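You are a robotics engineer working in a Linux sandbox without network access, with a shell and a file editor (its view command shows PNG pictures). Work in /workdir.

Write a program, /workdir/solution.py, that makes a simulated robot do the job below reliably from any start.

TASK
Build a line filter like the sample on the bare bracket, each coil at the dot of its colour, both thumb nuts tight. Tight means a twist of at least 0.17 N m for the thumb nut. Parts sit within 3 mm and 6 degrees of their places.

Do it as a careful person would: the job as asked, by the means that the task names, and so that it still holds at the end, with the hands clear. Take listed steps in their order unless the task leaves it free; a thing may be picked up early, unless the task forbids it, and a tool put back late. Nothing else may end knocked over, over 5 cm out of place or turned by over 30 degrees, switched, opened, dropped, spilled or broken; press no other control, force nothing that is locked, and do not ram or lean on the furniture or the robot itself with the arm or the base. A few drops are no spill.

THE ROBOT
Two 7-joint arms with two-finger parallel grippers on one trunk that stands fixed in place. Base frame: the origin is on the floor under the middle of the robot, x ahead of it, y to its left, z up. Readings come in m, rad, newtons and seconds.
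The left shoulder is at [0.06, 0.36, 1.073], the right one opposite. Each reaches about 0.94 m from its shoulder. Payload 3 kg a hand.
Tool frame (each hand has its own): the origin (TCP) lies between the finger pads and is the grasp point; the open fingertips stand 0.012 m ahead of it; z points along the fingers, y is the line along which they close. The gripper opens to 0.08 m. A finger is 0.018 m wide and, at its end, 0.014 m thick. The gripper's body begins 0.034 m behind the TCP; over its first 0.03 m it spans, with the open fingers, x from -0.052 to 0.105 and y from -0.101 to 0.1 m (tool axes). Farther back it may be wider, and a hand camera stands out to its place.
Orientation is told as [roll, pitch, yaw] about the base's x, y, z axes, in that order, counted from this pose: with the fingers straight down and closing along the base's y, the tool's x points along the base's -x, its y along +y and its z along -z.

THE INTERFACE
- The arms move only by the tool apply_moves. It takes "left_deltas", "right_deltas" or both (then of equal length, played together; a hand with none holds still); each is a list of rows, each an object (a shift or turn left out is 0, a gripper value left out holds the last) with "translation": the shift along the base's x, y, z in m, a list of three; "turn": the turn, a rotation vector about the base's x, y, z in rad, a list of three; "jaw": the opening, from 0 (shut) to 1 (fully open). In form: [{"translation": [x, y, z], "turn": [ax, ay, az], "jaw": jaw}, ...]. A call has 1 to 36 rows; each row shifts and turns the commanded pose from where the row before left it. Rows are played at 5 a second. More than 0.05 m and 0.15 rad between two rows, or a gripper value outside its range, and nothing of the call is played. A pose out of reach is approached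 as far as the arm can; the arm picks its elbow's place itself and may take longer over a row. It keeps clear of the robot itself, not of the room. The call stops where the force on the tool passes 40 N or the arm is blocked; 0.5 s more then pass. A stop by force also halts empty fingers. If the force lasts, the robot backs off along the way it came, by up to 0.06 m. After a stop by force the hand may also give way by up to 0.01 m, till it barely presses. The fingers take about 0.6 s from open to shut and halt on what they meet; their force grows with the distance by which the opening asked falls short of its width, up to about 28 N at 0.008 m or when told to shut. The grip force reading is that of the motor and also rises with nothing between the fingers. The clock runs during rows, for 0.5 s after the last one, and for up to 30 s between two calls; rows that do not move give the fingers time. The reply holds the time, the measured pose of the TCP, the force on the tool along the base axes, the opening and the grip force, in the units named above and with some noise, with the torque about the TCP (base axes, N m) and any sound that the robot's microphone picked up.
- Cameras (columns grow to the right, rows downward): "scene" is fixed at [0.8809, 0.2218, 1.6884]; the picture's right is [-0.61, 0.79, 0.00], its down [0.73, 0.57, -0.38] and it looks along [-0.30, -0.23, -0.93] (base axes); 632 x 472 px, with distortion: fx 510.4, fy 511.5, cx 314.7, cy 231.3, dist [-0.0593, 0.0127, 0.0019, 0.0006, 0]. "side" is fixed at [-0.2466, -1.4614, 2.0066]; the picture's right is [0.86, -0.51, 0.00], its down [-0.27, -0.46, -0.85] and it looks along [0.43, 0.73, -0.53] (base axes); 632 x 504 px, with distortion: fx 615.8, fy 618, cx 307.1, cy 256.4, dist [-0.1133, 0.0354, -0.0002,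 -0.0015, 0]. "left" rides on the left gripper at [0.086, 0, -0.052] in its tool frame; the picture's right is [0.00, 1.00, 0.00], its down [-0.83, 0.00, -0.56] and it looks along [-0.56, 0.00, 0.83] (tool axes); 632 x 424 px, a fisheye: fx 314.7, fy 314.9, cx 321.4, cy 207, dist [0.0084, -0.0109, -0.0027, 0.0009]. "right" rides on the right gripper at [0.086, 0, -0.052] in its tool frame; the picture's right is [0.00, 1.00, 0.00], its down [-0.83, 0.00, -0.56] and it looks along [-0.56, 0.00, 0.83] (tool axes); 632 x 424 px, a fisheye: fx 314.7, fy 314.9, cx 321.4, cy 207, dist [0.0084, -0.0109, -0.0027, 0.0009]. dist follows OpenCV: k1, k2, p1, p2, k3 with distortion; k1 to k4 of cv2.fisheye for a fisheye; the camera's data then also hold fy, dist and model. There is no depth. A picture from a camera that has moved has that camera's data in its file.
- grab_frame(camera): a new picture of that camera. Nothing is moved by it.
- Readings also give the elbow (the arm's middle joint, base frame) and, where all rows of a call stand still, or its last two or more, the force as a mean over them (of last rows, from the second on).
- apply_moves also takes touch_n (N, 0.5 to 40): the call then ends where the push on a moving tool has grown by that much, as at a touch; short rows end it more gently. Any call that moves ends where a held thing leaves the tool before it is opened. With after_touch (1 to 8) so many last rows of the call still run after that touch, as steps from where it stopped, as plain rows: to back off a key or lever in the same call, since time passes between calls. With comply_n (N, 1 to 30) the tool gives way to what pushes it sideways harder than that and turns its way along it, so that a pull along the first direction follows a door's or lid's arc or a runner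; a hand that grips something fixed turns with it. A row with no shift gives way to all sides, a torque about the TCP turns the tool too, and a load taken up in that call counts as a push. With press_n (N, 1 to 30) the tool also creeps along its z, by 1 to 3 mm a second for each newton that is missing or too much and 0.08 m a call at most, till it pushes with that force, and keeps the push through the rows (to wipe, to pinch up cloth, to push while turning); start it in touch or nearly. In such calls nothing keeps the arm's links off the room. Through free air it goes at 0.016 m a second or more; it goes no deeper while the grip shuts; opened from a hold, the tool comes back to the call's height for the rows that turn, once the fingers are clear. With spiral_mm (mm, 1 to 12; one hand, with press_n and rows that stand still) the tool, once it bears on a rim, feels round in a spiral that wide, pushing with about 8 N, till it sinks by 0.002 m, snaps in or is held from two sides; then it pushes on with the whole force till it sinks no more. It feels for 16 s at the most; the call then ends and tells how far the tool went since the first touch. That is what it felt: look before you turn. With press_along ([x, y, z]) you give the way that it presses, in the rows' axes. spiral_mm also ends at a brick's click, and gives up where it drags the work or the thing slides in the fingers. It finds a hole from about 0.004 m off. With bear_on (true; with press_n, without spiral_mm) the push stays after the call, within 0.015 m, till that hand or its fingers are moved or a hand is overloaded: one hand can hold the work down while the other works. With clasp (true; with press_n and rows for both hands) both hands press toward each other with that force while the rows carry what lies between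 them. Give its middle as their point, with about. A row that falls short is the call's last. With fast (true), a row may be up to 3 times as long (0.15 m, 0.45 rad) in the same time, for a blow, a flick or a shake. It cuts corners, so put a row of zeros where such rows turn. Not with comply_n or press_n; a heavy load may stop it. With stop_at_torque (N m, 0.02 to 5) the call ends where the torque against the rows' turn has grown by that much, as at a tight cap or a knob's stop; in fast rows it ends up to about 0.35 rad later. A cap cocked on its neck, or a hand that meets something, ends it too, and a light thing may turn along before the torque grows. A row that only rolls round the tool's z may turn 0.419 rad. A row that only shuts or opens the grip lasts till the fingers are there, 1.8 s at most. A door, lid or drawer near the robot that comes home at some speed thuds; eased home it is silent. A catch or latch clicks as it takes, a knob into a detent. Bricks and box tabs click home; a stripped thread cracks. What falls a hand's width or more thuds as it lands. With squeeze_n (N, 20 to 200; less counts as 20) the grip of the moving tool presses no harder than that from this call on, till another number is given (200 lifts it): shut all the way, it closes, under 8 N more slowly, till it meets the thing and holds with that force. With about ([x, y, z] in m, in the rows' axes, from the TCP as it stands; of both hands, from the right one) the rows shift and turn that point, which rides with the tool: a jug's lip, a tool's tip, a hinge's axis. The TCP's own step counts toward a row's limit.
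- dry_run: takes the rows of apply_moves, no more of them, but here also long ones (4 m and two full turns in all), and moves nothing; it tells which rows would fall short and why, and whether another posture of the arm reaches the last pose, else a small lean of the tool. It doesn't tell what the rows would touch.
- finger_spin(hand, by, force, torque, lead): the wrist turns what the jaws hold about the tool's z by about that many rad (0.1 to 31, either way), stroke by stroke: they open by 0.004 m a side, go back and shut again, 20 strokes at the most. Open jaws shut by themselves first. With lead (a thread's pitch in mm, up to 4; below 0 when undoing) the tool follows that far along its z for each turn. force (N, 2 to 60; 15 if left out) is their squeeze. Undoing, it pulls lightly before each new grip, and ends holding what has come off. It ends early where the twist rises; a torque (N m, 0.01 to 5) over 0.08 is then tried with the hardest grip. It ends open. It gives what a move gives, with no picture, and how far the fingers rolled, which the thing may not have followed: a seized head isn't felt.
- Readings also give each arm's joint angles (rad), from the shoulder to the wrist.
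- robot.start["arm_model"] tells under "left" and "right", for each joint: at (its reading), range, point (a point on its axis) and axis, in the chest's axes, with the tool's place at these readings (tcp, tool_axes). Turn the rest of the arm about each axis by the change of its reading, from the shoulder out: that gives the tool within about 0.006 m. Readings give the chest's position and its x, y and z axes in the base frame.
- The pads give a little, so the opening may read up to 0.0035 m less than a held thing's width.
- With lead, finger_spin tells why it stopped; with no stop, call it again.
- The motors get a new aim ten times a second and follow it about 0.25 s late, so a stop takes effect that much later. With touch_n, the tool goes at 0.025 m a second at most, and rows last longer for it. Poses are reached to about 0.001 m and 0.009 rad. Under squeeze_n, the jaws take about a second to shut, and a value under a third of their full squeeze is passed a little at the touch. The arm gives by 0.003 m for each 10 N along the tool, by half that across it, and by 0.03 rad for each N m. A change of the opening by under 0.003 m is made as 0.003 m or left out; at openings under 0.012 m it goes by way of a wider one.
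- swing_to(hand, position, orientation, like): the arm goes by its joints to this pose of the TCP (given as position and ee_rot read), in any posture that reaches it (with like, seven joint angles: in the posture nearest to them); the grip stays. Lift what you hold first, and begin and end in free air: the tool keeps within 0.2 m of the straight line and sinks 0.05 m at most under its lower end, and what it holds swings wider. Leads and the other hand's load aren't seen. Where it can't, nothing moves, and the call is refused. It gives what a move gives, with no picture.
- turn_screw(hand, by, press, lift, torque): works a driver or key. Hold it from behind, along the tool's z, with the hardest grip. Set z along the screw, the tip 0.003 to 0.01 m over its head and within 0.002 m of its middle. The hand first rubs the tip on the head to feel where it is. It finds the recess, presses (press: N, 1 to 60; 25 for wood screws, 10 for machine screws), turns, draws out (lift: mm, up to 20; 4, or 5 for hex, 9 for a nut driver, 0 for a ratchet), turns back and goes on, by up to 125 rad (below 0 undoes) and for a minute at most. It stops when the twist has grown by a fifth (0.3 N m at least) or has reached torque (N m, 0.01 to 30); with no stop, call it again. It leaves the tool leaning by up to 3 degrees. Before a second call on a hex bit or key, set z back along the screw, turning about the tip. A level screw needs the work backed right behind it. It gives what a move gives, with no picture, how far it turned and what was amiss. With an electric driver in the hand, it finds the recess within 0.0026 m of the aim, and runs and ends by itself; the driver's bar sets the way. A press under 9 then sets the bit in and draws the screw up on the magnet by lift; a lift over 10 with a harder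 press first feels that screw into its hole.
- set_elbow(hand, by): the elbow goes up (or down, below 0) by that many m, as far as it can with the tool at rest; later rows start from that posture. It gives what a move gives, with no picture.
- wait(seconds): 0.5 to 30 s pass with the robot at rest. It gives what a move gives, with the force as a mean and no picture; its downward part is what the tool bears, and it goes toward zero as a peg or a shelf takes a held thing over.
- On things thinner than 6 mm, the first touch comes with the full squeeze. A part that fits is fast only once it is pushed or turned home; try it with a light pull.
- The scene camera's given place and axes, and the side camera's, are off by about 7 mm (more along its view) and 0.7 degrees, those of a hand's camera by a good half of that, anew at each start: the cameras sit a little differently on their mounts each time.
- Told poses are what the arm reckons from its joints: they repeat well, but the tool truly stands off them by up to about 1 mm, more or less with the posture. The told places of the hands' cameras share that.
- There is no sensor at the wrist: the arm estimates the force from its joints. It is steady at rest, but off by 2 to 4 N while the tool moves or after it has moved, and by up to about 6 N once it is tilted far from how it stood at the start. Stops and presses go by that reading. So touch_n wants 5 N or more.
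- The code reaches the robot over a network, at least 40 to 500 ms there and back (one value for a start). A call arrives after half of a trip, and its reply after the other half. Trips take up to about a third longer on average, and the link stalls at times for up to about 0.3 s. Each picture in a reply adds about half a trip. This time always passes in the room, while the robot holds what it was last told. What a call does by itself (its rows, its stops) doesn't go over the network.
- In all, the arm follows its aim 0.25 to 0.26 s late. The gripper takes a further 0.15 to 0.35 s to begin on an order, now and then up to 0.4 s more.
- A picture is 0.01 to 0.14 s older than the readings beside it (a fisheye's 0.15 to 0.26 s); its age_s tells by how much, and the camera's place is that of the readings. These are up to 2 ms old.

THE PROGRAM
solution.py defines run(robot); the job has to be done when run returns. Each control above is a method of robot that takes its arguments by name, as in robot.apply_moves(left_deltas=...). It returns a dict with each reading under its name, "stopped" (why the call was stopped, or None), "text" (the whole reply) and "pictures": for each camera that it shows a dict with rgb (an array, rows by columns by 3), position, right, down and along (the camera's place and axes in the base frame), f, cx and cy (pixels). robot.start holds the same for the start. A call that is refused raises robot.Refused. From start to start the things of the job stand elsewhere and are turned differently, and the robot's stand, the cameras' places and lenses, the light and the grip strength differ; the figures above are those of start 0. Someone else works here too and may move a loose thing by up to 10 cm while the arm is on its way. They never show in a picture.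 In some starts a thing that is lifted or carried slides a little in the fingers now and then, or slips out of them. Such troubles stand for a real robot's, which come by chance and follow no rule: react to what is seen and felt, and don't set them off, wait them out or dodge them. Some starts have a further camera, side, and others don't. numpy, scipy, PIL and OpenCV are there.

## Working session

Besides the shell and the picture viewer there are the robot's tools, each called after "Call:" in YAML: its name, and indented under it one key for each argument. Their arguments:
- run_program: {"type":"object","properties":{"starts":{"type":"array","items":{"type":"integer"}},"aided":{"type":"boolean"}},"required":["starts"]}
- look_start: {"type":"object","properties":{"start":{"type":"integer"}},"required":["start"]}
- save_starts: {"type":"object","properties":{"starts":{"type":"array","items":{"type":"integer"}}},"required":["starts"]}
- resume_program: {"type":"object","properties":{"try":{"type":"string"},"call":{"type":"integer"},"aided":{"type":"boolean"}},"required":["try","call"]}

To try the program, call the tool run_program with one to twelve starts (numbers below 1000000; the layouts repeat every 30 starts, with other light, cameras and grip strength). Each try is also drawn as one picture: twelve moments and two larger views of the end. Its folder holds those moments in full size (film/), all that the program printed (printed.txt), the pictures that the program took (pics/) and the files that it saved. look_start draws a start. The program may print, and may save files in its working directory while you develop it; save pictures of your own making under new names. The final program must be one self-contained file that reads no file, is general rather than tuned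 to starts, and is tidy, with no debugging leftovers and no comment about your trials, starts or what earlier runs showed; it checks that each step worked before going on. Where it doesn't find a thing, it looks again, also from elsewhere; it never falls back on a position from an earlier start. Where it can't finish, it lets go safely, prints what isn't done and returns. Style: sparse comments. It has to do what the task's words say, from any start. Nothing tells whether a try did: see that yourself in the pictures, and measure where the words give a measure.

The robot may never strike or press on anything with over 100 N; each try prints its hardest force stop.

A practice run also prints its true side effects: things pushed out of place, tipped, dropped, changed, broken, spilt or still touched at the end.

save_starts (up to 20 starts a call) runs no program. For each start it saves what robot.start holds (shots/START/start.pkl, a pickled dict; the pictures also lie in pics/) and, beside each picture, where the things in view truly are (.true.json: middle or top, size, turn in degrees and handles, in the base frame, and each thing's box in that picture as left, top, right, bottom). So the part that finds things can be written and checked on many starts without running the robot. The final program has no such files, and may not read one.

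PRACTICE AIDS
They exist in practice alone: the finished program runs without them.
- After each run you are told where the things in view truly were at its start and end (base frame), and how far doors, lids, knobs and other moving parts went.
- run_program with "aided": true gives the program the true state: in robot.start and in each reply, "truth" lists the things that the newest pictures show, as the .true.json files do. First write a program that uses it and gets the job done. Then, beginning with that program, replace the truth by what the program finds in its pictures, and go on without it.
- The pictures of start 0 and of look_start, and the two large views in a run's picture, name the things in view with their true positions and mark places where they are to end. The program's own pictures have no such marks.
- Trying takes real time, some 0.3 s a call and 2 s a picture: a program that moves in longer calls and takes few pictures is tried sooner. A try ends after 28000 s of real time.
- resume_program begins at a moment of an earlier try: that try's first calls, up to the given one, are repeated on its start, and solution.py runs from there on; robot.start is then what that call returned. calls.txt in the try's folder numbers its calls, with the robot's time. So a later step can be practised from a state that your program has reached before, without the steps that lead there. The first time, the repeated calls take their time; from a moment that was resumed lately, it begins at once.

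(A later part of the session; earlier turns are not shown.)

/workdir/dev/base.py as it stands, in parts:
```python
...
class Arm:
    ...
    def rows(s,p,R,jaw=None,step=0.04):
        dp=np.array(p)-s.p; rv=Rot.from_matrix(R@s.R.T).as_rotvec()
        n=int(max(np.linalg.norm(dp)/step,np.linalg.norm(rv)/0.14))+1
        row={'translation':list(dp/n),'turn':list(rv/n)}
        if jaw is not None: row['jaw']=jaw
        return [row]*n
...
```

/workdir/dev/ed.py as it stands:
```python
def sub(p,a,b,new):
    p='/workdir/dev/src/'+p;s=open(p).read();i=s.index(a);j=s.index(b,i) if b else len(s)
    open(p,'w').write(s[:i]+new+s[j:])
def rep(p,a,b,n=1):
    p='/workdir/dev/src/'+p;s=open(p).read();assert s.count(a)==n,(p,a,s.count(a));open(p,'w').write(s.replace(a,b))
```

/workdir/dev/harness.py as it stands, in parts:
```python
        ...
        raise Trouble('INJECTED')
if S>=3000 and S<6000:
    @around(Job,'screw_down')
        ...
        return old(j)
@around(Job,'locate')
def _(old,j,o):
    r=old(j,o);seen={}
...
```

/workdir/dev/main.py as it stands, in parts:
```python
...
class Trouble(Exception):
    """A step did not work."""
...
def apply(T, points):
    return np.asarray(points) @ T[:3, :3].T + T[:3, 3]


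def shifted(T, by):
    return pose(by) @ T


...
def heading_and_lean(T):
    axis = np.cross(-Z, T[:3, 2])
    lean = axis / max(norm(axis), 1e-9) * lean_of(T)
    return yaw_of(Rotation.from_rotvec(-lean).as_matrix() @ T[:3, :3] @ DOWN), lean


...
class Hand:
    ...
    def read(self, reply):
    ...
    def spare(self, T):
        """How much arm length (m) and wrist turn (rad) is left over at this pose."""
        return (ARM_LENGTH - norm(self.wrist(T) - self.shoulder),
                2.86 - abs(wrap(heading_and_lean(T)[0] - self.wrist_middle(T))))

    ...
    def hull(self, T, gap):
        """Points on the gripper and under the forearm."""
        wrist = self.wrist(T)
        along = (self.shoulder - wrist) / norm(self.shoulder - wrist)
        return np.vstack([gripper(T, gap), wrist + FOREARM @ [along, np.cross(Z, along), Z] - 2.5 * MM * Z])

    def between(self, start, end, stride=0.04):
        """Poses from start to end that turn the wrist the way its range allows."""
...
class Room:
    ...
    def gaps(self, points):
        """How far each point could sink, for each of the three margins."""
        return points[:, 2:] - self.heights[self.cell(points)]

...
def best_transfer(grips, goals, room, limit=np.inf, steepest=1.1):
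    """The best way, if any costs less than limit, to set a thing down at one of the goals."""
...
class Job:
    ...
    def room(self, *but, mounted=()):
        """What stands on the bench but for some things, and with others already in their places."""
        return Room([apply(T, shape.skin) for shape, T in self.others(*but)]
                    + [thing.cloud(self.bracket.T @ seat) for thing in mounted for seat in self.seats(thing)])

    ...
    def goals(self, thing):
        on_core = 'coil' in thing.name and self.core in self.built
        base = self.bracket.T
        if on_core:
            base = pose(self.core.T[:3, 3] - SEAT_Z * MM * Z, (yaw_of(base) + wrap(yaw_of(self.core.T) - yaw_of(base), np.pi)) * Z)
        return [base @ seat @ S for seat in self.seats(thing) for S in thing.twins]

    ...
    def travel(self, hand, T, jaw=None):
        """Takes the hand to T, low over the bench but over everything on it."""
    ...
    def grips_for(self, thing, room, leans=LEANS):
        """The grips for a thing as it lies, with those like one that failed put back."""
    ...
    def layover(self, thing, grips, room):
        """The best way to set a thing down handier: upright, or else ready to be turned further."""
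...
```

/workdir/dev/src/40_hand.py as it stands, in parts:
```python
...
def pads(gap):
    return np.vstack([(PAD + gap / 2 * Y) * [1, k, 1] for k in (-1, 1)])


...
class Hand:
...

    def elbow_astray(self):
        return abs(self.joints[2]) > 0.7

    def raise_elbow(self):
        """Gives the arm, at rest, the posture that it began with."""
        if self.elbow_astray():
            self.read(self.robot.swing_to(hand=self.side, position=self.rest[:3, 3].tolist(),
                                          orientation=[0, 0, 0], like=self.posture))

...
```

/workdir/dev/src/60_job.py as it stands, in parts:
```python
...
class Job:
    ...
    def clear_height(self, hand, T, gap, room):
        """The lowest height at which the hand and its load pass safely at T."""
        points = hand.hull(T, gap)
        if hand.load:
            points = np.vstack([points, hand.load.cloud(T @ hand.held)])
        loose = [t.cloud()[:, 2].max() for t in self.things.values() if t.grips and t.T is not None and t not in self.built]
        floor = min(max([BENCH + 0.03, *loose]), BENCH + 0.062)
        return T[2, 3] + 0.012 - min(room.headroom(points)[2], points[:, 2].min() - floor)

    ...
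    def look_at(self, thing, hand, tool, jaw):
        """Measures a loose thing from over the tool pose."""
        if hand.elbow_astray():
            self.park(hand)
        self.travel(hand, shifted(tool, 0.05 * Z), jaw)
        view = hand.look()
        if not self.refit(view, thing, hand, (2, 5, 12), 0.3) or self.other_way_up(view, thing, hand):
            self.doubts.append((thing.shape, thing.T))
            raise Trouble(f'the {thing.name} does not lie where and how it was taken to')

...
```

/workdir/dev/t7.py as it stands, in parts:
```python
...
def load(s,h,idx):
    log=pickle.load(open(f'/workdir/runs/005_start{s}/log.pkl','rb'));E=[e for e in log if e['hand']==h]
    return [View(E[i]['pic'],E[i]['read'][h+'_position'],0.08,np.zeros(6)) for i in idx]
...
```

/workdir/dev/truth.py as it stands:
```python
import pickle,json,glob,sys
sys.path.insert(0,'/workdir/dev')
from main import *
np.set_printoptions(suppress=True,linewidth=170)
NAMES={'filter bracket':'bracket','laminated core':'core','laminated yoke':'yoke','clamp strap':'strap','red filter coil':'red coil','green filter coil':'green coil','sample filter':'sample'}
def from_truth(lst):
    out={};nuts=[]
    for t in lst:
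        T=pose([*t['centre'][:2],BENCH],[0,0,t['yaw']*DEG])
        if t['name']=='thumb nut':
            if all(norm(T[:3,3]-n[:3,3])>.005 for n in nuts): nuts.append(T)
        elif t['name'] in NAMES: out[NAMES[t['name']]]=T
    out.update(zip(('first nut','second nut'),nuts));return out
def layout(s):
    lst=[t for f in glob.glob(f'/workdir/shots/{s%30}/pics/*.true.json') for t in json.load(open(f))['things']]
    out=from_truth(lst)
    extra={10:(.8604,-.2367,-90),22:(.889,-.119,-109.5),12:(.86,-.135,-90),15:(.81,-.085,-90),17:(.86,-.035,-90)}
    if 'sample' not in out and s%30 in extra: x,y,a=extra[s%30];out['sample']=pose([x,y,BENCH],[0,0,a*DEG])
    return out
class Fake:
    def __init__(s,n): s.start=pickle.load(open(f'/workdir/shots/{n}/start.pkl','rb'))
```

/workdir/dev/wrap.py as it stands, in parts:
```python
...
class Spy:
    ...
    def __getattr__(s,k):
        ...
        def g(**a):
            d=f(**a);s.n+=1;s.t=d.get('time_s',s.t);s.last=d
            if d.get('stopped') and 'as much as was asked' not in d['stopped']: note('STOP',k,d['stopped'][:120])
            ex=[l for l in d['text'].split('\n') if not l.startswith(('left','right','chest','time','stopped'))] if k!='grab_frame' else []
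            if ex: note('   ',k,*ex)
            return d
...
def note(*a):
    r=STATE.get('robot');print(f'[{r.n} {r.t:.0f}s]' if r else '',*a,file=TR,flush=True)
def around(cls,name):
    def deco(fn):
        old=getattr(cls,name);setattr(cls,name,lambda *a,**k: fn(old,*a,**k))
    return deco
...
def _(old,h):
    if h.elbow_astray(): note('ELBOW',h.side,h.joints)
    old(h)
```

Call:
run_program:
  starts: [130,136,138,139,140,141,143,144,146,148,149,131]
  aided: true

```text
start 130: the program ran to its end; ended at 828 s after 315 calls; force stops 0; side effects: none; picture: runs/030_start130/film.png
truly, at the start (base frame, m): filter bracket middle [0.773, 0.008, 0.81], turned -83.0 degrees; laminated core middle [0.676, 0.201, 0.788], turned 84.0 degrees; laminated yoke middle [0.799, -0.119, 0.767], turned 142.0 degrees; clamp strap middle [0.755, 0.215, 0.764], turned -98.0 degrees; red filter coil middle [0.712, -0.118, 0.78], turned -71.0 degrees; green filter coil middle [0.834, 0.199, 0.78], turned -148.0 degrees; thumb nut middle [0.692, -0.209, 0.766], turned 20.0 degrees; thumb nut middle [0.879, -0.1, 0.766], turned -63.0 degrees; sample filter middle [0.86, -0.235, 0.827], turned -90.0 degrees
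truly, at the end (base frame, m): filter bracket middle [0.772, 0.008, 0.81], turned -83.0 degrees; laminated core middle [0.772, 0.008, 0.804], turned 97.0 degrees; laminated yoke middle [0.772, 0.008, 0.839], turned -83.0 degrees; clamp strap middle [0.772, 0.008, 0.845], turned -83.0 degrees; red filter coil middle [0.769, 0.032, 0.81], turned -83.0 degrees; green filter coil middle [0.774, -0.015, 0.81], turned 97.0 degrees; thumb nut middle [0.778, -0.042, 0.856], turned 35.0 degrees; thumb nut middle [0.765, 0.059, 0.856], turned 110.0 degrees
The filter is built and both nuts are tight.

start 136: the program ran to its end; ended at 1058 s after 397 calls; force stops 0; side effects: none; picture: runs/030_start136/film.png
truly, at the start (base frame, m): filter bracket middle [0.686, 0.102, 0.81], turned 98.0 degrees; laminated core middle [0.798, -0.013, 0.788], turned 73.0 degrees; laminated yoke middle [0.741, -0.037, 0.767], turned -96.0 degrees; clamp strap middle [0.813, 0.128, 0.764], turned -79.0 degrees; red filter coil middle [0.647, -0.026, 0.78], turned -53.0 degrees; green filter coil middle [0.646, 0.365, 0.78], turned 147.0 degrees; thumb nut middle [0.651, -0.103, 0.766], turned -104.0 degrees; thumb nut middle [0.677, -0.157, 0.766], turned -88.0 degrees; sample filter middle [0.803, -0.162, 0.827], turned -87.0 degrees
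truly, at the end (base frame, m): filter bracket middle [0.683, 0.102, 0.81], turned 97.0 degrees; laminated core middle [0.683, 0.101, 0.804], turned 97.0 degrees; laminated yoke middle [0.683, 0.101, 0.839], turned -82.0 degrees; clamp strap middle [0.684, 0.102, 0.845], turned -82.0 degrees; red filter coil middle [0.687, 0.077, 0.81], turned 97.0 degrees; green filter coil middle [0.68, 0.125, 0.81], turned 97.0 degrees; thumb nut middle [0.676, 0.152, 0.856], turned -6.0 degrees; thumb nut middle [0.69, 0.051, 0.856], turned -27.0 degrees
Trouble: the second nut does not lie where and how it was taken to
The filter is built and both nuts are tight.

start 138: the program ran to its end; ended at 879 s after 337 calls; force stops 0; side effects: none; picture: runs/030_start138/film.png
truly, at the start (base frame, m): filter bracket middle [0.614, 0.089, 0.81], turned -82.0 degrees; laminated core middle [0.642, 0.237, 0.788], turned -11.0 degrees; laminated yoke middle [0.759, -0.063, 0.767], turned -68.0 degrees; clamp strap middle [0.742, 0.035, 0.764], turned 142.0 degrees; red filter coil middle [0.619, -0.093, 0.78], turned 120.0 degrees; green filter coil middle [0.754, 0.139, 0.78], turned -1.0 degrees; thumb nut middle [0.641, -0.179, 0.766], turned 37.0 degrees; thumb nut middle [0.567, -0.212, 0.766], turned -59.0 degrees; sample filter middle [0.747, -0.21, 0.827], turned -94.0 degrees; choke core middle [0.856, 0.153, 0.778], turned -125.0 degrees; copper coil middle [0.852, 0.14, 0.778], turned -125.0 degrees; copper coil middle [0.866, 0.161, 0.778], turned -125.0 degrees; pliers middle [0.904, 0.272, 0.768], turned -15.0 degrees; steel yoke middle [0.881, 0.135, 0.778], turned -125.0 degrees; copper coil middle [0.865, 0.071, 0.778], turned -70.0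 degrees; choke core middle [0.865, 0.058, 0.778], turned -70.0 degrees
truly, at the end (base frame, m): filter bracket middle [0.613, 0.089, 0.81], turned -82.0 degrees; laminated core middle [0.613, 0.089, 0.804], turned -81.0 degrees; laminated yoke middle [0.614, 0.088, 0.839], turned 99.0 degrees; clamp strap middle [0.613, 0.089, 0.845], turned 99.0 degrees; red filter coil middle [0.61, 0.112, 0.81], turned 99.0 degrees; green filter coil middle [0.617, 0.065, 0.81], turned -81.0 degrees; thumb nut middle [0.606, 0.139, 0.856], turned 19.0 degrees; thumb nut middle [0.621, 0.039, 0.856], turned -31.0 degrees
Trouble: the red coil slipped out of the fingers
Trouble: the first nut does not lie where and how it was taken to
The filter is built and both nuts are tight.

start 139: the program ran to its end; ended at 960 s after 363 calls; force stops 0; side effects: none; picture: runs/030_start139/film.png
truly, at the start (base frame, m): filter bracket middle [0.666, 0.15, 0.81], turned -96.0 degrees; laminated core middle [0.708, 0.295, 0.788], turned 84.0 degrees; laminated yoke middle [0.796, -0.052, 0.767], turned 167.0 degrees; clamp strap middle [0.796, 0.052, 0.764], turned 30.0 degrees; red filter coil middle [0.715, -0.033, 0.78], turned 135.0 degrees; green filter coil middle [0.767, 0.169, 0.78], turned 106.0 degrees; thumb nut middle [0.652, -0.169, 0.766], turned -88.0 degrees; thumb nut middle [0.665, -0.118, 0.766], turned -16.0 degrees; sample filter middle [0.796, -0.201, 0.827], turned -91.0 degrees
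truly, at the end (base frame, m): filter bracket middle [0.665, 0.15, 0.81], turned -95.0 degrees; laminated core middle [0.664, 0.151, 0.804], turned 85.0 degrees; laminated yoke middle [0.666, 0.15, 0.839], turned 84.0 degrees; clamp strap middle [0.666, 0.151, 0.845], turned -95.0 degrees; red filter coil middle [0.666, 0.174, 0.81], turned 85.0 degrees; green filter coil middle [0.662, 0.127, 0.81], turned -95.0 degrees; thumb nut middle [0.669, 0.201, 0.856], turned -85.0 degrees; thumb nut middle [0.66, 0.099, 0.856], turned -35.0 degrees
Trouble: the yoke slipped out of the fingers
Trouble: the fingers got no good hold on the strap
The filter is built and both nuts are tight.

start 140: the program ran to its end; ended at 874 s after 321 calls; force stops 0; side effects: none; picture: runs/030_start140/film.png
truly, at the start (base frame, m): filter bracket middle [0.682, 0.071, 0.81], turned -85.0 degrees; laminated core middle [0.677, 0.315, 0.788], turned -13.0 degrees; laminated yoke middle [0.695, -0.127, 0.767], turned -58.0 degrees; clamp strap middle [0.791, -0.011, 0.764], turned -113.0 degrees; red filter coil middle [0.628, -0.055, 0.78], turned 45.0 degrees; green filter coil middle [0.774, 0.123, 0.78], turned 165.0 degrees; thumb nut middle [0.617, -0.149, 0.766], turned 16.0 degrees; thumb nut middle [0.703, -0.236, 0.766], turned -120.0 degrees; sample filter middle [0.798, -0.212, 0.827], turned -90.0 degrees
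truly, at the end (base frame, m): filter bracket middle [0.68, 0.071, 0.81], turned -84.0 degrees; laminated core middle [0.68, 0.071, 0.804], turned -85.0 degrees; laminated yoke middle [0.681, 0.071, 0.839], turned -84.0 degrees; clamp strap middle [0.68, 0.072, 0.845], turned -84.0 degrees; red filter coil middle [0.678, 0.095, 0.81], turned 95.0 degrees; green filter coil middle [0.683, 0.047, 0.81], turned -85.0 degrees; thumb nut middle [0.685, 0.021, 0.856], turned 49.0 degrees; thumb nut middle [0.675, 0.122, 0.856], turned -84.0 degrees
Trouble: the second nut slipped out of the fingers
The filter is built and both nuts are tight.

start 141: the program ran to its end; ended at 1462 s after 537 calls; force stops 0; side effects: none; picture: runs/030_start141/film.png
truly, at the start (base frame, m): filter bracket middle [0.64, 0.046, 0.81], turned -92.0 degrees; laminated core middle [0.799, -0.022, 0.788], turned -115.0 degrees; laminated yoke middle [0.725, -0.062, 0.767], turned -116.0 degrees; clamp strap middle [0.754, 0.18, 0.764], turned -168.0 degrees; red filter coil middle [0.655, -0.088, 0.78], turned -131.0 degrees; green filter coil middle [0.659, 0.273, 0.78], turned -128.0 degrees; thumb nut middle [0.677, -0.178, 0.766], turned -102.0 degrees; thumb nut middle [0.727, -0.246, 0.766], turned 161.0 degrees; sample filter middle [0.81, -0.185, 0.827], turned -90.0 degrees
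truly, at the end (base frame, m): filter bracket middle [0.639, 0.045, 0.81], turned -93.0 degrees; laminated core middle [0.638, 0.045, 0.804], turned -93.0 degrees; laminated yoke middle [0.638, 0.045, 0.839], turned -92.0 degrees; clamp strap middle [0.638, 0.046, 0.845], turned -92.0 degrees; red filter coil middle [0.64, 0.069, 0.81], turned -93.0 degrees; green filter coil middle [0.637, 0.021, 0.81], turned 87.0 degrees; thumb nut middle [0.641, 0.096, 0.856], turned -140.0 degrees; thumb nut middle [0.636, -0.005, 0.856], turned 104.0 degrees
Trouble: the core slipped out of the fingers
Trouble: the core slipped out of the fingers
Trouble: the core does not lie where and how it was taken to
Trouble: the red coil slipped out of the fingers
Trouble: the yoke slipped out of the fingers
The filter is built and both nuts are tight.

start 143: the program ran to its end; ended at 837 s after 315 calls; force stops 0; side effects: none; picture: runs/030_start143/film.png
truly, at the start (base frame, m): filter bracket middle [0.703, 0.143, 0.81], turned -84.0 degrees; laminated core middle [0.758, 0.321, 0.788], turned -66.0 degrees; laminated yoke middle [0.734, -0.124, 0.767], turned 84.0 degrees; clamp strap middle [0.833, 0.066, 0.764], turned -91.0 degrees; red filter coil middle [0.714, -0.05, 0.78], turned -6.0 degrees; green filter coil middle [0.824, 0.255, 0.78], turned 33.0 degrees; thumb nut middle [0.665, -0.079, 0.766], turned -74.0 degrees; thumb nut middle [0.779, -0.041, 0.766], turned -27.0 degrees; sample filter middle [0.821, -0.161, 0.827], turned -94.0 degrees
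truly, at the end (base frame, m): filter bracket middle [0.701, 0.142, 0.81], turned -82.0 degrees; laminated core middle [0.701, 0.142, 0.804], turned -82.0 degrees; laminated yoke middle [0.702, 0.142, 0.839], turned -82.0 degrees; clamp strap middle [0.702, 0.143, 0.845], turned -82.0 degrees; red filter coil middle [0.698, 0.166, 0.81], turned 98.0 degrees; green filter coil middle [0.705, 0.119, 0.81], turned -82.0 degrees; thumb nut middle [0.694, 0.193, 0.856], turned -134.0 degrees; thumb nut middle [0.708, 0.092, 0.856], turned 46.0 degrees
Trouble: the strap does not lie where and how it was taken to
The filter is built and both nuts are tight.

start 144: the program ran to its end; ended at 750 s after 276 calls; force stops 0; side effects: none; picture: runs/030_start144/film.png
truly, at the start (base frame, m): filter bracket middle [0.653, 0.09, 0.81], turned -84.0 degrees; laminated core middle [0.77, 0.105, 0.788], turned -93.0 degrees; laminated yoke middle [0.787, 0.01, 0.767], turned -41.0 degrees; clamp strap middle [0.67, 0.31, 0.764], turned 9.0 degrees; red filter coil middle [0.732, -0.089, 0.78], turned -10.0 degrees; green filter coil middle [0.822, 0.091, 0.78], turned 103.0 degrees; thumb nut middle [0.686, -0.176, 0.766], turned -173.0 degrees; thumb nut middle [0.72, -0.236, 0.766], turned 133.0 degrees; sample filter middle [0.81, -0.185, 0.827], turned -90.0 degrees
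truly, at the end (base frame, m): filter bracket middle [0.653, 0.09, 0.81], turned -83.0 degrees; laminated core middle [0.653, 0.09, 0.804], turned -83.0 degrees; laminated yoke middle [0.653, 0.09, 0.839], turned -83.0 degrees; clamp strap middle [0.653, 0.091, 0.845], turned -83.0 degrees; red filter coil middle [0.651, 0.114, 0.81], turned 97.0 degrees; green filter coil middle [0.656, 0.066, 0.81], turned 97.0 degrees; thumb nut middle [0.647, 0.141, 0.856], turned 92.0 degrees; thumb nut middle [0.658, 0.039, 0.856], turned 110.0 degrees
The filter is built and both nuts are tight.

start 146: the program ran to its end; ended at 835 s after 274 calls; force stops 0; side effects: none; picture: runs/030_start146/film.png
truly, at the start (base frame, m): filter bracket middle [0.656, 0.186, 0.81], turned -93.0 degrees; laminated core middle [0.782, 0.304, 0.788], turned 68.0 degrees; laminated yoke middle [0.771, 0.116, 0.767], turned 48.0 degrees; clamp strap middle [0.7, -0.091, 0.764], turned -89.0 degrees; red filter coil middle [0.715, 0.015, 0.78], turned 3.0 degrees; green filter coil middle [0.795, 0.218, 0.78], turned -44.0 degrees; thumb nut middle [0.647, 0.009, 0.766], turned -67.0 degrees; thumb nut middle [0.743, -0.036, 0.766], turned -91.0 degrees
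truly, at the end (base frame, m): filter bracket middle [0.655, 0.187, 0.81], turned -94.0 degrees; laminated core middle [0.655, 0.187, 0.804], turned 85.0 degrees; laminated yoke middle [0.655, 0.189, 0.839], turned 86.0 degrees; clamp strap middle [0.655, 0.187, 0.845], turned -94.0 degrees; red filter coil middle [0.657, 0.211, 0.81], turned -95.0 degrees; green filter coil middle [0.653, 0.163, 0.81], turned -95.0 degrees; thumb nut middle [0.651, 0.136, 0.856], turned 115.0 degrees; thumb nut middle [0.659, 0.237, 0.856], turned 36.0 degrees
The filter is built and both nuts are tight.

start 148: the program ran to its end; ended at 758 s after 280 calls; force stops 0; side effects: none; picture: runs/030_start148/film.png
truly, at the start (base frame, m): filter bracket middle [0.62, 0.161, 0.81], turned -87.0 degrees; laminated core middle [0.748, 0.042, 0.788], turned 48.0 degrees; laminated yoke middle [0.655, 0.291, 0.767], turned -52.0 degrees; clamp strap middle [0.733, 0.154, 0.764], turned -75.0 degrees; red filter coil middle [0.607, 0.022, 0.78], turned -178.0 degrees; green filter coil middle [0.707, 0.379, 0.78], turned 90.0 degrees; thumb nut middle [0.584, -0.063, 0.766], turned -173.0 degrees; thumb nut middle [0.645, -0.057, 0.766], turned -137.0 degrees; choke core middle [0.856, 0.253, 0.778], turned -125.0 degrees
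truly, at the end (base frame, m): filter bracket middle [0.619, 0.161, 0.81], turned -86.0 degrees; laminated core middle [0.62, 0.161, 0.804], turned -86.0 degrees; laminated yoke middle [0.62, 0.161, 0.839], turned -86.0 degrees; clamp strap middle [0.62, 0.16, 0.845], turned -86.0 degrees; red filter coil middle [0.618, 0.185, 0.81], turned -86.0 degrees; green filter coil middle [0.622, 0.137, 0.81], turned 94.0 degrees; thumb nut middle [0.616, 0.212, 0.856], turned 13.0 degrees; thumb nut middle [0.623, 0.11, 0.856], turned 42.0 degrees
The filter is built and both nuts are tight.

start 149: the program ran to its end; ended at 848 s after 320 calls; force stops 0; side effects: none; picture: runs/030_start149/film.png
truly, at the start (base frame, m): filter bracket middle [0.598, 0.031, 0.81], turned -88.0 degrees; laminated core middle [0.684, -0.105, 0.788], turned 78.0 degrees; laminated yoke middle [0.59, -0.276, 0.767], turned -66.0 degrees; clamp strap middle [0.743, 0.0, 0.764], turned 23.0 degrees; red filter coil middle [0.616, -0.096, 0.78], turned -62.0 degrees; green filter coil middle [0.612, 0.168, 0.78], turned -88.0 degrees; thumb nut middle [0.636, -0.156, 0.766], turned -155.0 degrees; thumb nut middle [0.661, -0.237, 0.766], turned -83.0 degrees; sample filter middle [0.76, -0.235, 0.827], turned -90.0 degrees; choke core middle [0.856, 0.103, 0.778], turned -125.0 degrees; copper coil middle [0.852, 0.09, 0.778], turned -125.0 degrees; copper coil middle [0.866, 0.111, 0.778], turned -125.0 degrees; steel yoke middle [0.881, 0.085, 0.778], turned -125.0 degrees; pliers middle [0.904, 0.222, 0.768], turned -15.0 degrees; copper coil middle [0.865, 0.021, 0.778], turned -70.0 degrees; choke core middle [0.865, 0.008, 0.778], turned -70.0 degrees
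truly, at the end (base frame, m): filter bracket middle [0.598, 0.031, 0.81], turned -88.0 degrees; laminated core middle [0.598, 0.031, 0.804], turned 92.0 degrees; laminated yoke middle [0.599, 0.031, 0.839], turned -88.0 degrees; clamp strap middle [0.599, 0.031, 0.845], turned 92.0 degrees; red filter coil middle [0.598, 0.055, 0.81], turned -88.0 degrees; green filter coil middle [0.599, 0.007, 0.81], turned -88.0 degrees; thumb nut middle [0.596, 0.082, 0.856], turned 78.0 degrees; thumb nut middle [0.6, -0.02, 0.856], turned 79.0 degrees
The filter is built and both nuts are tight.

start 131: the program ran to its end; ended at 900 s after 371 calls; force stops 5, the hardest at 40 N; side effects: none; picture: runs/030_start131/film.png
truly, at the start (base frame, m): filter bracket middle [0.671, 0.179, 0.81], turned -92.0 degrees; laminated core middle [0.671, 0.388, 0.788], turned 101.0 degrees; laminated yoke middle [0.683, 0.037, 0.767], turned 13.0 degrees; clamp strap middle [0.776, 0.339, 0.764], turned -93.0 degrees; red filter coil middle [0.613, -0.025, 0.78], turned 141.0 degrees; green filter coil middle [0.77, 0.238, 0.78], turned -67.0 degrees; thumb nut middle [0.794, 0.057, 0.766], turned 84.0 degrees; thumb nut middle [0.693, -0.049, 0.766], turned -24.0 degrees; sample filter middle [0.803, -0.054, 0.827], turned -86.0 degrees
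truly, at the end (base frame, m): filter bracket middle [0.676, 0.177, 0.81], turned -95.0 degrees; laminated core middle [0.676, 0.177, 0.804], turned 85.0 degrees; laminated yoke middle [0.749, 0.176, 0.771], turned -46.0 degrees; clamp strap middle [0.776, 0.339, 0.764], turned -93.0 degrees; red filter coil middle [0.678, 0.201, 0.81], turned 85.0 degrees; green filter coil middle [0.675, 0.153, 0.81], turned -95.0 degrees; thumb nut middle [0.794, 0.057, 0.766], turned 84.0 degrees; thumb nut middle [0.693, -0.049, 0.766], turned -24.0 degrees
Trouble: the red coil does not lie where and how it was taken to
Trouble: the green coil slipped out of the fingers
Trouble: the yoke slipped out of the fingers
Trouble: the left hand did not get through
Trouble: the left hand did not get through
Trouble: the left hand did not get through
Trouble: the left hand did not get through
Trouble: the left hand did not get through
Not mounted: yoke, strap, first nut, second nut
```

```bash
cd /workdir/dev; python3 su.py 030; grep -h TWIST ../runs/030*/trace.txt | awk '{printf "%s ",$4}'; grep -c ELBOW ../runs/030*/trace.txt | tr '\n' ' '
```

```text
== 030_start130
[101] second nut r c7.2 at-0,0,16, w24 L25 T8 o42 DOWN(L25 tip0 up1)
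[229] second nut r c0.4 DOWN(L0 tip0 up1)
[242] second nut l c0.7 #33load[0.3,0.3,-0.7,-2.1,0.3,-0.0,0.77] IN tw.34
== 030_start131
[48] red coil l c0.0 #11F [51]!!the red coil does not lie where and how it was taken to
[107] green coil l c0.0 DOWN(L0 tip0 up1) [116]!!the green coil slipped out of the fingers {T coil:[793 195 776]up[-1 0 0]} T:green coil [0.782 0.211 0.776] -62.0 90 [0.76 0.792]
[146] green coil l c2.3 at-12,0,4, w40 L15 T0 o52 DOWN(L45 tip30 up1)
[183] yoke r c0.0 DOWN(L0 tip0 up1)
[197] yoke l c0.0 #38load[0.8,-0.1,10.8,0.1,-0.3,-0.0,0.64] [211]!!the yoke slipped out of the fingers {T yoke:[754 181 771]up[ 0  1 0]} T:yoke [0.749 0.176 0.771] -46.0 90 [0.76 0.782]
[242] yoke l c2.7 at-0,10,7, w14 L15 T0 o26 STOP(stopped in row 13 (left hand): the force on the tool ) [243]!!the left hand did not get through
[273] yoke l c3.3 at0,10,7, w14 L20 T0 o26 STOP(stopped in row 13 (left hand): the force on the tool ) [274]!!the left hand did not get through
[304] yoke l c3.3 at-0,10,7, w14 L20 T0 o26 STOP(stopped in row 13 (left hand): the force on the tool ) [305]!!the left hand did not get through
[335] yoke l c3.3 at0,10,7, w14 L20 T0 o26 STOP(stopped in row 13 (left hand): the force on the tool ) [336]!!the left hand did not get through
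[366] yoke l c3.3 at0,10,7, w14 L20 T0 o26 STOP(stopped in row 13 (left hand): the force on the tool ) [367]!!the left hand did not get through
== 030_start136
[26] core r c3.0 at-22,0,52, w22 L0 T0 o34 IN
[124] strap l c2.3 at0,-0,13, w29 L0 T0 o41 IN
[153] first nut l c0.4 #24load[0.8,-0.0,-0.5,-0.0,1.6,-0.0,0.73] IN tw.19 tw.27
[241] second nut r c0.4 #30F [245]!!the second nut does not lie where and how it was taken to
== 030_start138
[53] red coil r c0.0 [62]!!the red coil slipped out of the fingers
[190] first nut r c0.4 #32F [194]!!the first nut does not lie where and how it was taken to
[225] first nut l c0.4 #42load[0.2,-0.6,-0.2,2.1,-0.0,-0.0,0.73] IN tw.30
== 030_start139
[26] core l c0.8.. #10load[-2.3,0.3,1.5,-0.2,-3.1,0.2,0.79] IN
[84] green coil l c0.0 DOWN(L0 tip0 up1)
[121] yoke r c1.9 at18,0,15, w22 L10 T0 o34 [131]!!the yoke slipped out of the fingers
[161] yoke l c5.9 at-0,-0,15, w22 L15 T4 o80 #29load[-0.8,0.4,-1.5,-2.1,-0.5,0.2,0.72] IN
[185] strap l c1.1 [194]!!the fingers got no good hold on the strap
[224] strap l c3.1 at50,-0,14, w29 L0 T0 o41 #41load[-1.2,0.1,2.1,0.1,-2.0,0.1,0.79] IN
== 030_start140
[123] strap r c3.3 at-50,0,14, w29 L0 T0 o41 #21load[0.6,-0.3,1.0,-0.0,1.8,0.3,0.77] IN
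[207] second nut r c0.4 [217]!!the second nut slipped out of the fingers
== 030_start141
[26] core r c1.4 [36]!!the core slipped out of the fingers {T core:[780 14 771]up[0 1 0]} T:core [0.805 0.0 0.771] -120.0 90 [0.76 0.782]
[66] core l c2.6 at-0,8,7, w14 L0 T4 o29 DOWN(L0 tip0 up0)
[79] core l c2.7 at0,8,44, w62 L25 T0 o74 DOWN(L60 tip5 up1)
[92] core l c0.8 [102]!!the core slipped out of the fingers {T core:[719 22 770]up[0  -1   03]} T:core [0.734 -0.001 0.779] -147.0 73 [0.76 0.797]
[132] core r c3.5 at0,-8,44, w62 L30 T1 o74 #28F [135]!!the core does not lie where and how it was taken to {T core:[762 106 771]up[0 1 0]} T:core [0.773 0.08 0.771] -156.0 90 [0.76 0.782]
[165] core l c0.7 DOWN(L0 tip0 up0) z5.5
[178] core l c3.2 at0,8,44, w62 L30 T0 o74 DOWN(L60 tip0 up1)
[191] core l c0.9.. #41load[-1.9,-0.1,1.2,0.1,-2.2,-0.1,0.76] IN
[234] red coil r c0.0 [244]!!the red coil slipped out of the fingers
[323] yoke r c1.9 at0,10,15, w62 L10 T0 o74 DOWN(L10 tip0 up1) [335]!!the yoke slipped out of the fingers
== 030_start143
[26] strap l c4.5 at26,-0,14, w29 L10 T4 o44 #8F [30]!!the strap does not lie where and how it was taken to
[133] yoke r c0.0 DOWN(L0 tip0 up1)
[171] strap l c4.0 at26,-0,14, w29 L0 T2 o80 IN
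== 030_start144
[48] red coil r c0.0 #12load[0.7,-0.1,2.1,0.1,-0.0,0.1,0.74] IN
[70] green coil l c1.7 at12,0,36, w40 L0 T2 o53 IN
[97] yoke l c1.6 at18,0,14, w22 L0 T0 o34 IN
== 030_start146
[71] green coil l c0.0 #15load[0.3,-0.0,5.1,-0.0,-0.2,0.0,0.85] IN
[97] yoke l c0.6 #18load[-1.9,0.2,3.8,0.1,3.5,0.3,0.77] IN
[121] strap r c2.8 at-50,-0,14, w29 L0 T0 o41 IN
[198] second nut l c2.5 at0,0,16, w24 L20 T0 o36 DOWN(L20 tip0 up1)
== 030_start148
[51] red coil r c1.7 at-12,0,36, w40 L10 T0 o52 IN
[134] strap l c3.0 at-50,-0,14, w29 L5 T0 o41 IN
== 030_start149
[26] core r c0.8.. #10load[-2.5,0.3,1.5,-0.3,-3.1,0.1,0.64]..... #11load[-3.5,-0.1,1.8,0.1,-4.1,0.0,0.57] IN
[141] yoke r c0.0 #20load[0.1,-0.0,2.1,-0.0,-0.2,-0.1,0.68] IN
0.379 0.34 0.196 0.274 0.203 0.214 0.28 0.302 0.341 0.273 0.273 0.273 0.246 0.293 0.336 0.336 0.322 0.324 0.273 0.314 0.271 0.343 0.32 0.271 0.276 ../runs/030_start130/trace.txt:0 ../runs/030_start131/trace.txt:1 ../runs/030_start136/trace.txt:0 ../runs/030_start138/trace.txt:1 ../runs/030_start139/trace.txt:2 ../runs/030_start140/trace.txt:0 ../runs/030_start141/trace.txt:0 ../runs/030_start143/trace.txt:0 ../runs/030_start144/trace.txt:0 ../runs/030_start146/trace.txt:0 ../runs/030_start148/trace.txt:0 ../runs/030_start149/trace.txt:0 
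```

```bash
cd /workdir/dev; grep -n -A28 "the yoke slipped" ../runs/030_start131/trace.txt | cut -c1-290 | head -45
```

```text
62:[211 454s] TROUBLE the yoke slipped out of the fingers
63-[215 460s] ELBOW left [-2.532, 0.681, 2.169, 2.642, -0.649, 1.03, 0.129]
64-[242 513s] LOCATE True 49s cpu [(True, np.float64(0.7598)), (True, np.float64(0.7599))] -1.0 sample:[803, -54, 760] bracket:[671, 179, 760] first nut:[693, -49, 760] second nut:[793, 57, 760] strap:[776, 340, 760] yoke:[754, 181, 771]up[ 0.  1. -0.]
65-[242 513s]    TRUTH laminated yoke [0.749, 0.176, 0.771] -46.0 90 [0.76, 0.782]
66-[242 513s] PICK yoke left cost 2.7 at [-0. 10.  7.] w 0.014 lean 15 tilt 0 open 26 from [0.754 0.181 0.771]
67-[243 547s] STOP apply_moves stopped in row 13 (left hand): the force on the tool passed its limit at 40 N (the readings are from after the stop); th
68-[243 547s]     apply_moves stops so far: 1, the hardest at 40 N
69-[243 547s] TROUBLE the left hand did not get through
70-[244 548s]     wait stops so far: 1, the hardest at 40 N
71-[245 549s]     apply_moves stops so far: 1, the hardest at 40 N
72-[246 550s]     wait stops so far: 1, the hardest at 40 N
73-[247 553s]     apply_moves stops so far: 1, the hardest at 40 N
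74-[248 556s]     apply_moves stops so far: 1, the hardest at 40 N
75-[249 557s]     wait stops so far: 1, the hardest at 40 N
76-[251 559s]     apply_moves stops so far: 1, the hardest at 40 N
77-[252 560s]     wait stops so far: 1, the hardest at 40 N
78-[254 564s]     apply_moves stops so far: 1, the hardest at 40 N
79-[255 565s]     wait stops so far: 1, the hardest at 40 N
80-[257 572s]     apply_moves stops so far: 1, the hardest at 40 N
81-[258 573s]     wait stops so far: 1, the hardest at 40 N
82-[260 577s]     apply_moves stops so far: 1, the hardest at 40 N
83-[261 580s]     apply_moves stops so far: 1, the hardest at 40 N
84-[262 582s]     wait stops so far: 1, the hardest at 40 N
85-[264 584s]     apply_moves stops so far: 1, the hardest at 40 N
86-[265 585s]     wait stops so far: 1, the hardest at 40 N
87-[267 588s]     apply_moves stops so far: 1, the hardest at 40 N
88-[268 590s]     wait stops so far: 1, the hardest at 40 N
89-[270 596s]     apply_moves stops so far: 1, the hardest at 40 N
90-[271 597s]     wait stops so far: 1, the hardest at 40 N
```

```bash
cd /workdir/dev; sed -i "s/if not l.startswith(('left','right','chest','time','stopped'))/if not l.startswith(('left','right','chest','time','stop'))/" wrap.py; grep -B9 -m1 "the yoke slipped" ../runs/030_start131/trace.txt | cut -c1-220; grep -h ELBOW ../runs/030*/trace.txt; ls ../runs/030_start131/film; cat > t39.py <<'EOF'
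from t36 import *
j=pickle.load(open('/workdir/runs/030_start131/job_242.pkl','rb'))
th=j.things['yoke'];room=j.room(th);G=j.grips_for(th,room);d=best_transfer(G,j.goals(th),room,steepest=.3);lay=j.layover(th,G,room)
g=(lay if lay.cost+1<d.cost else d).grip;h=g.hand;print(d.cost,lay.cost,g.cost,h.side,h.aim[:3,3],h.joints)
def go(*st,**k):
    for i,P in enumerate([T for a,b in zip([h.aim,*st],st) for T in h.between(a,b,k.get('stride',.04))]):
        H=h.hull(P,.026);gp=j.room().gaps(H)[:,0];k2=gp.argmin();print(i+1,P[:3,3].round(3),np.round(heading_and_lean(P)[0],2),np.round(h.spare(P),2),gp.min().round(3),(apply(inv(P),H[k2])*1e3).round())
    raise SystemExit
h.go=go;j.park=lambda h:0
j.travel(h,shifted(th.T@g.take,.05*Z),g.opening)
EOF
export OMP_NUM_THREADS=1; python3 t39.py
```

```text
[192 418s]   gap 0.0616
[192 418s] SETDOWN yoke L0 tip0 up1 [620.  40. 760.][ 0.  0. 24.]
[195 424s]     set_down free [-0.3 -0.  -0.2]
[197 427s] PICK yoke left cost 0.0 at [ 0.  0. 14.] w 0.022 lean 0 tilt 0 open 34 from [0.62 0.04 0.76]
[201 438s]   #37 refit yoke True [ 0.3  0.6 -0. ][-0. -0. -0.] [  0.61 109.  ] 
[206 445s]   gap 0.0213
[210 452s]   #38 load [ 0.8 -0.1 10.8] [ 0.1 -0.3 -0. ] [ 0.64 83.  ]
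[210 452s]   #38 refit bracket True [ 0.3  0.3 -0.1][0. 0. 0.] [  0.73 178.  ] 
[211 454s] STOP apply_moves stopped in row 3 (left hand): the held thing left the tool; the commanded pose is now the measured one
[211 454s] TROUBLE the yoke slipped out of the fingers
[215 460s] ELBOW left [-2.532, 0.681, 2.169, 2.642, -0.649, 1.03, 0.129]
[211 398s] ELBOW left [-1.084, -0.513, 0.714, 2.669, 0.426, 0.918, -0.705]
[186 408s] ELBOW left [-1.255, -0.602, 0.887, 2.651, 0.553, 0.977, -0.801]
[248 537s] ELBOW left [-1.094, -0.51, 0.733, 2.658, 0.422, 0.923, -0.691]
00_0s.png
01_26s.png
02_88s.png
03_116s.png
04_152s.png
05_205s.png
06_271s.png
07_348s.png
08_432s.png
09_547s.png
10_725s.png
11_900s.png
inf 10.954130065920568 2.710697495075251 left [0.42 0.5  1.  ] [-0.211, -0.396, -0.164, 2.681, -0.086, 0.855, -0.311]
1 [0.42 0.5  1.  ] 0.0 [0.39 2.45] 0.228 [ -9. -13.  12.]
2 [0.445 0.475 0.987] -0.06 [0.38 2.42] 0.215 [ -9. -27.  12.]
3 [0.471 0.45  0.974] -0.12 [0.36 2.4 ] 0.201 [ -9. -27.  12.]
4 [0.496 0.425 0.961] -0.18 [0.35 2.38] 0.188 [ -9. -27.  12.]
5 [0.521 0.4   0.948] -0.24 [0.32 2.38] 0.174 [ -9. -27.  12.]
6 [0.547 0.376 0.935] -0.31 [0.3  2.38] 0.161 [ -9. -27.  12.]
7 [0.572 0.351 0.922] -0.37 [0.27 2.39] 0.148 [ -9. -27.  12.]
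8 [0.597 0.326 0.909] -0.43 [0.24 2.4 ] 0.135 [ -9. -27.  12.]
9 [0.623 0.301 0.896] -0.49 [0.21 2.42] 0.121 [ -9. -27.  12.]
10 [0.648 0.276 0.883] -0.55 [0.18 2.45] 0.059 [-39. -19. -43.]
11 [0.673 0.251 0.87 ] -0.61 [0.15 2.47] -0.003 [ -9. -18.  12.]
12 [0.699 0.226 0.86 ] -0.67 [0.12 2.5 ] 0.014 [ -5. -27.  12.]
13 [0.724 0.201 0.859] -0.73 [0.08 2.54] 0.028 [ -6. -88. -32.]
14 [0.749 0.177 0.859] -0.79 [0.05 2.57] 0.085 [101. -16. -47.]
15 [0.749 0.177 0.859] -0.79 [0.05 2.57] 0.085 [101. -16. -47.]
```

```bash
cd /workdir/dev; python3 - <<'EOF'
from ed import *
rep('60_job.py','''        points = hand.hull(T, gap)
        if hand.load:
''','''        points = np.vstack([hand.hull(T, gap), apply(T, pads(gap / 2)), apply(T, pads(0))])
        if hand.load:
''')
rep('40_hand.py','''    def elbow_astray(self):
        return abs(self.joints[2]) > 0.7

''','''    def elbow_out(self):
        """How far the elbow has wandered to the side."""
        return abs(self.joints[2])

''')
rep('40_hand.py','if self.elbow_astray():','if self.elbow_out() > 0.35:')
rep('60_job.py','if hand.elbow_astray():','if hand.elbow_out() > 0.8:')
EOF
sed -i "s/if h.elbow_astray(): note/if h.elbow_out()>.8: note/" wrap.py; sh build.sh; grep -B6 -A4 "no good hold" ../runs/030_start139/trace.txt | cut -c1-250; cat sh.py; python3 -c "
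from truth import *
L=pickle.load(open('../runs/030_start139/log.pkl','rb'))['log']
for i,e in enumerate(L):
    if 170<e['n']<230: print(i,e['n'],e['tag'],[(t['centre'],t['yaw'],t.get('tilt')) for t in e['truth'] if 'strap' in t['name']])
"
```

```text
[180 396s]     lower free [0.  0.  0.1]
[185 402s]   #30 refit bracket True [ 0.1  0.4 -0.1][ 0.   0.  -0.2] [  0.81 145.  ] 
[185 402s]   #30 refit yoke True [ 0.1  0.6 -0. ][0.  0.  0.5] [  0.66 129.  ] inB [-0.1 -0.6 72. ][   0.    -0.  -179.5]
[185 402s] PICK strap left cost 1.1 at [-0. -0. 14.] w 0.029 lean 0 tilt 0 open 41 from [0.795 0.053 0.759]
[186 408s] ELBOW left [-1.255, -0.602, 0.887, 2.651, 0.553, 0.977, -0.801]
[190 417s]   #31 refit strap True [-0.3 -0.7 -1.1][ 0.   0.  -0.1] [  0.64 142.  ] 
[194 424s] TROUBLE the fingers got no good hold on the strap
[224 482s] LOCATE True 9s cpu [(True, np.float64(0.7587)), (True, np.float64(0.7594))] -1.0 sample:[797, -201, 759] bracket:[665, 150, 759] first nut:[664, -118, 759] second nut:[651, -169, 759] strap:[719, 14, 760]
[224 482s] PICK strap left cost 3.1 at [50. -0. 14.] w 0.029 lean 0 tilt 0 open 41 from [0.719 0.014 0.76 ]
[227 500s]   #40 refit strap True [-0.6 -0.6 -0.9][ 0.  -0.   0.2] [ 0.62 98.  ] 
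[232 509s]   gap 0.029
import sys;from draw import *;from mont import mont
d=pickle.load(open(f'/workdir/runs/{sys.argv[1]}/log.pkl','rb'));log=d['log']
if len(sys.argv)==2: print([(i,e['tag']) for i,e in enumerate(log)]);sys.exit()
crop=eval(sys.argv[5]) if len(sys.argv)>5 else (0,0,632,424);ims=[]
for i in eval(sys.argv[2]):
    im=np.ascontiguousarray(log[i]['view'].rgb[::-1,::-1,::-1][crop[1]:crop[3],crop[0]:crop[2]])
    im=cv2.resize(im,None,fx=float(sys.argv[4]),fy=float(sys.argv[4]),interpolation=cv2.INTER_CUBIC)
    cv2.putText(im,f"{i} {log[i]['tag']}",(3,12),0,0.45,(255,0,255),1); ims.append(im)
mont(ims,int(sys.argv[3]),'v.png')
29 173 look_at_bracket yoke [([0.796, 0.052, 0.764], 30.0, 0)]
30 185 look_at_bracket  [([0.796, 0.052, 0.764], 30.0, 0)]
31 190 look_at  [([0.796, 0.052, 0.764], 30.0, 0)]
32 201 survey  [([0.719, 0.014, 0.764], 20.0, 0)]
33 204 survey  [([0.719, 0.014, 0.764], 20.0, 0)]
34 207 survey  [([0.719, 0.014, 0.764], 20.0, 0)]
35 210 survey  [([0.719, 0.014, 0.764], 20.0, 0)]
36 214 survey  [([0.719, 0.014, 0.764], 20.0, 0)]
37 217 survey  [([0.719, 0.014, 0.764], 20.0, 0)]
38 220 survey  [([0.719, 0.014, 0.764], 20.0, 0)]
39 223 survey  [([0.719, 0.014, 0.764], 20.0, 0)]
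40 227 look_at  [([0.719, 0.014, 0.764], 20.0, 0)]
```

```bash
cd /workdir/dev; python3 - <<'EOF'
s=open('harness.py').read()
s=s.replace("if S>=3000 and S<6000:","if S>=3000 and S<8000:")
s=s.replace("@around(Job,'locate')\ndef _(old,j,o):","""if 6000<=S<8000:
    @around(Job,'mount')
    def _(old,j,h,goal):
        th=h.load;done=STATE.setdefault('dropped',[])
        if done.count(th.name)<(2 if th.round else 1) and (th.round or rng.random()<.6):
            STATE['drop']=True
        done.append(th.name)
        return old(j,h,goal)
    @around(Hand,'play')
    def _(old,h,rows,**k):
        if STATE.get('drop') and h.load and len(rows)>4:
            STATE['drop']=False;n=rng.integers(min(4,len(rows)-2),len(rows)+1);rows=rows[:n];rows[max(0,n-4)]['jaw']=min(1,(h.gap+.01)/.08)
            th,h.load=h.load,None;old(h,rows);th.last=h.T[:3,3];note('INJECT drop',th.name,h.T[:3,3].round(3));STATE['k']=STATE.get('k',0)+1;raise Trouble(f'INJECTED {STATE["k"]}')
        return old(h,rows,**k)
@around(Job,'locate')
def _(old,j,o):""")
open('harness.py','w').write(s)
EOF
```

```text
(no output)
```

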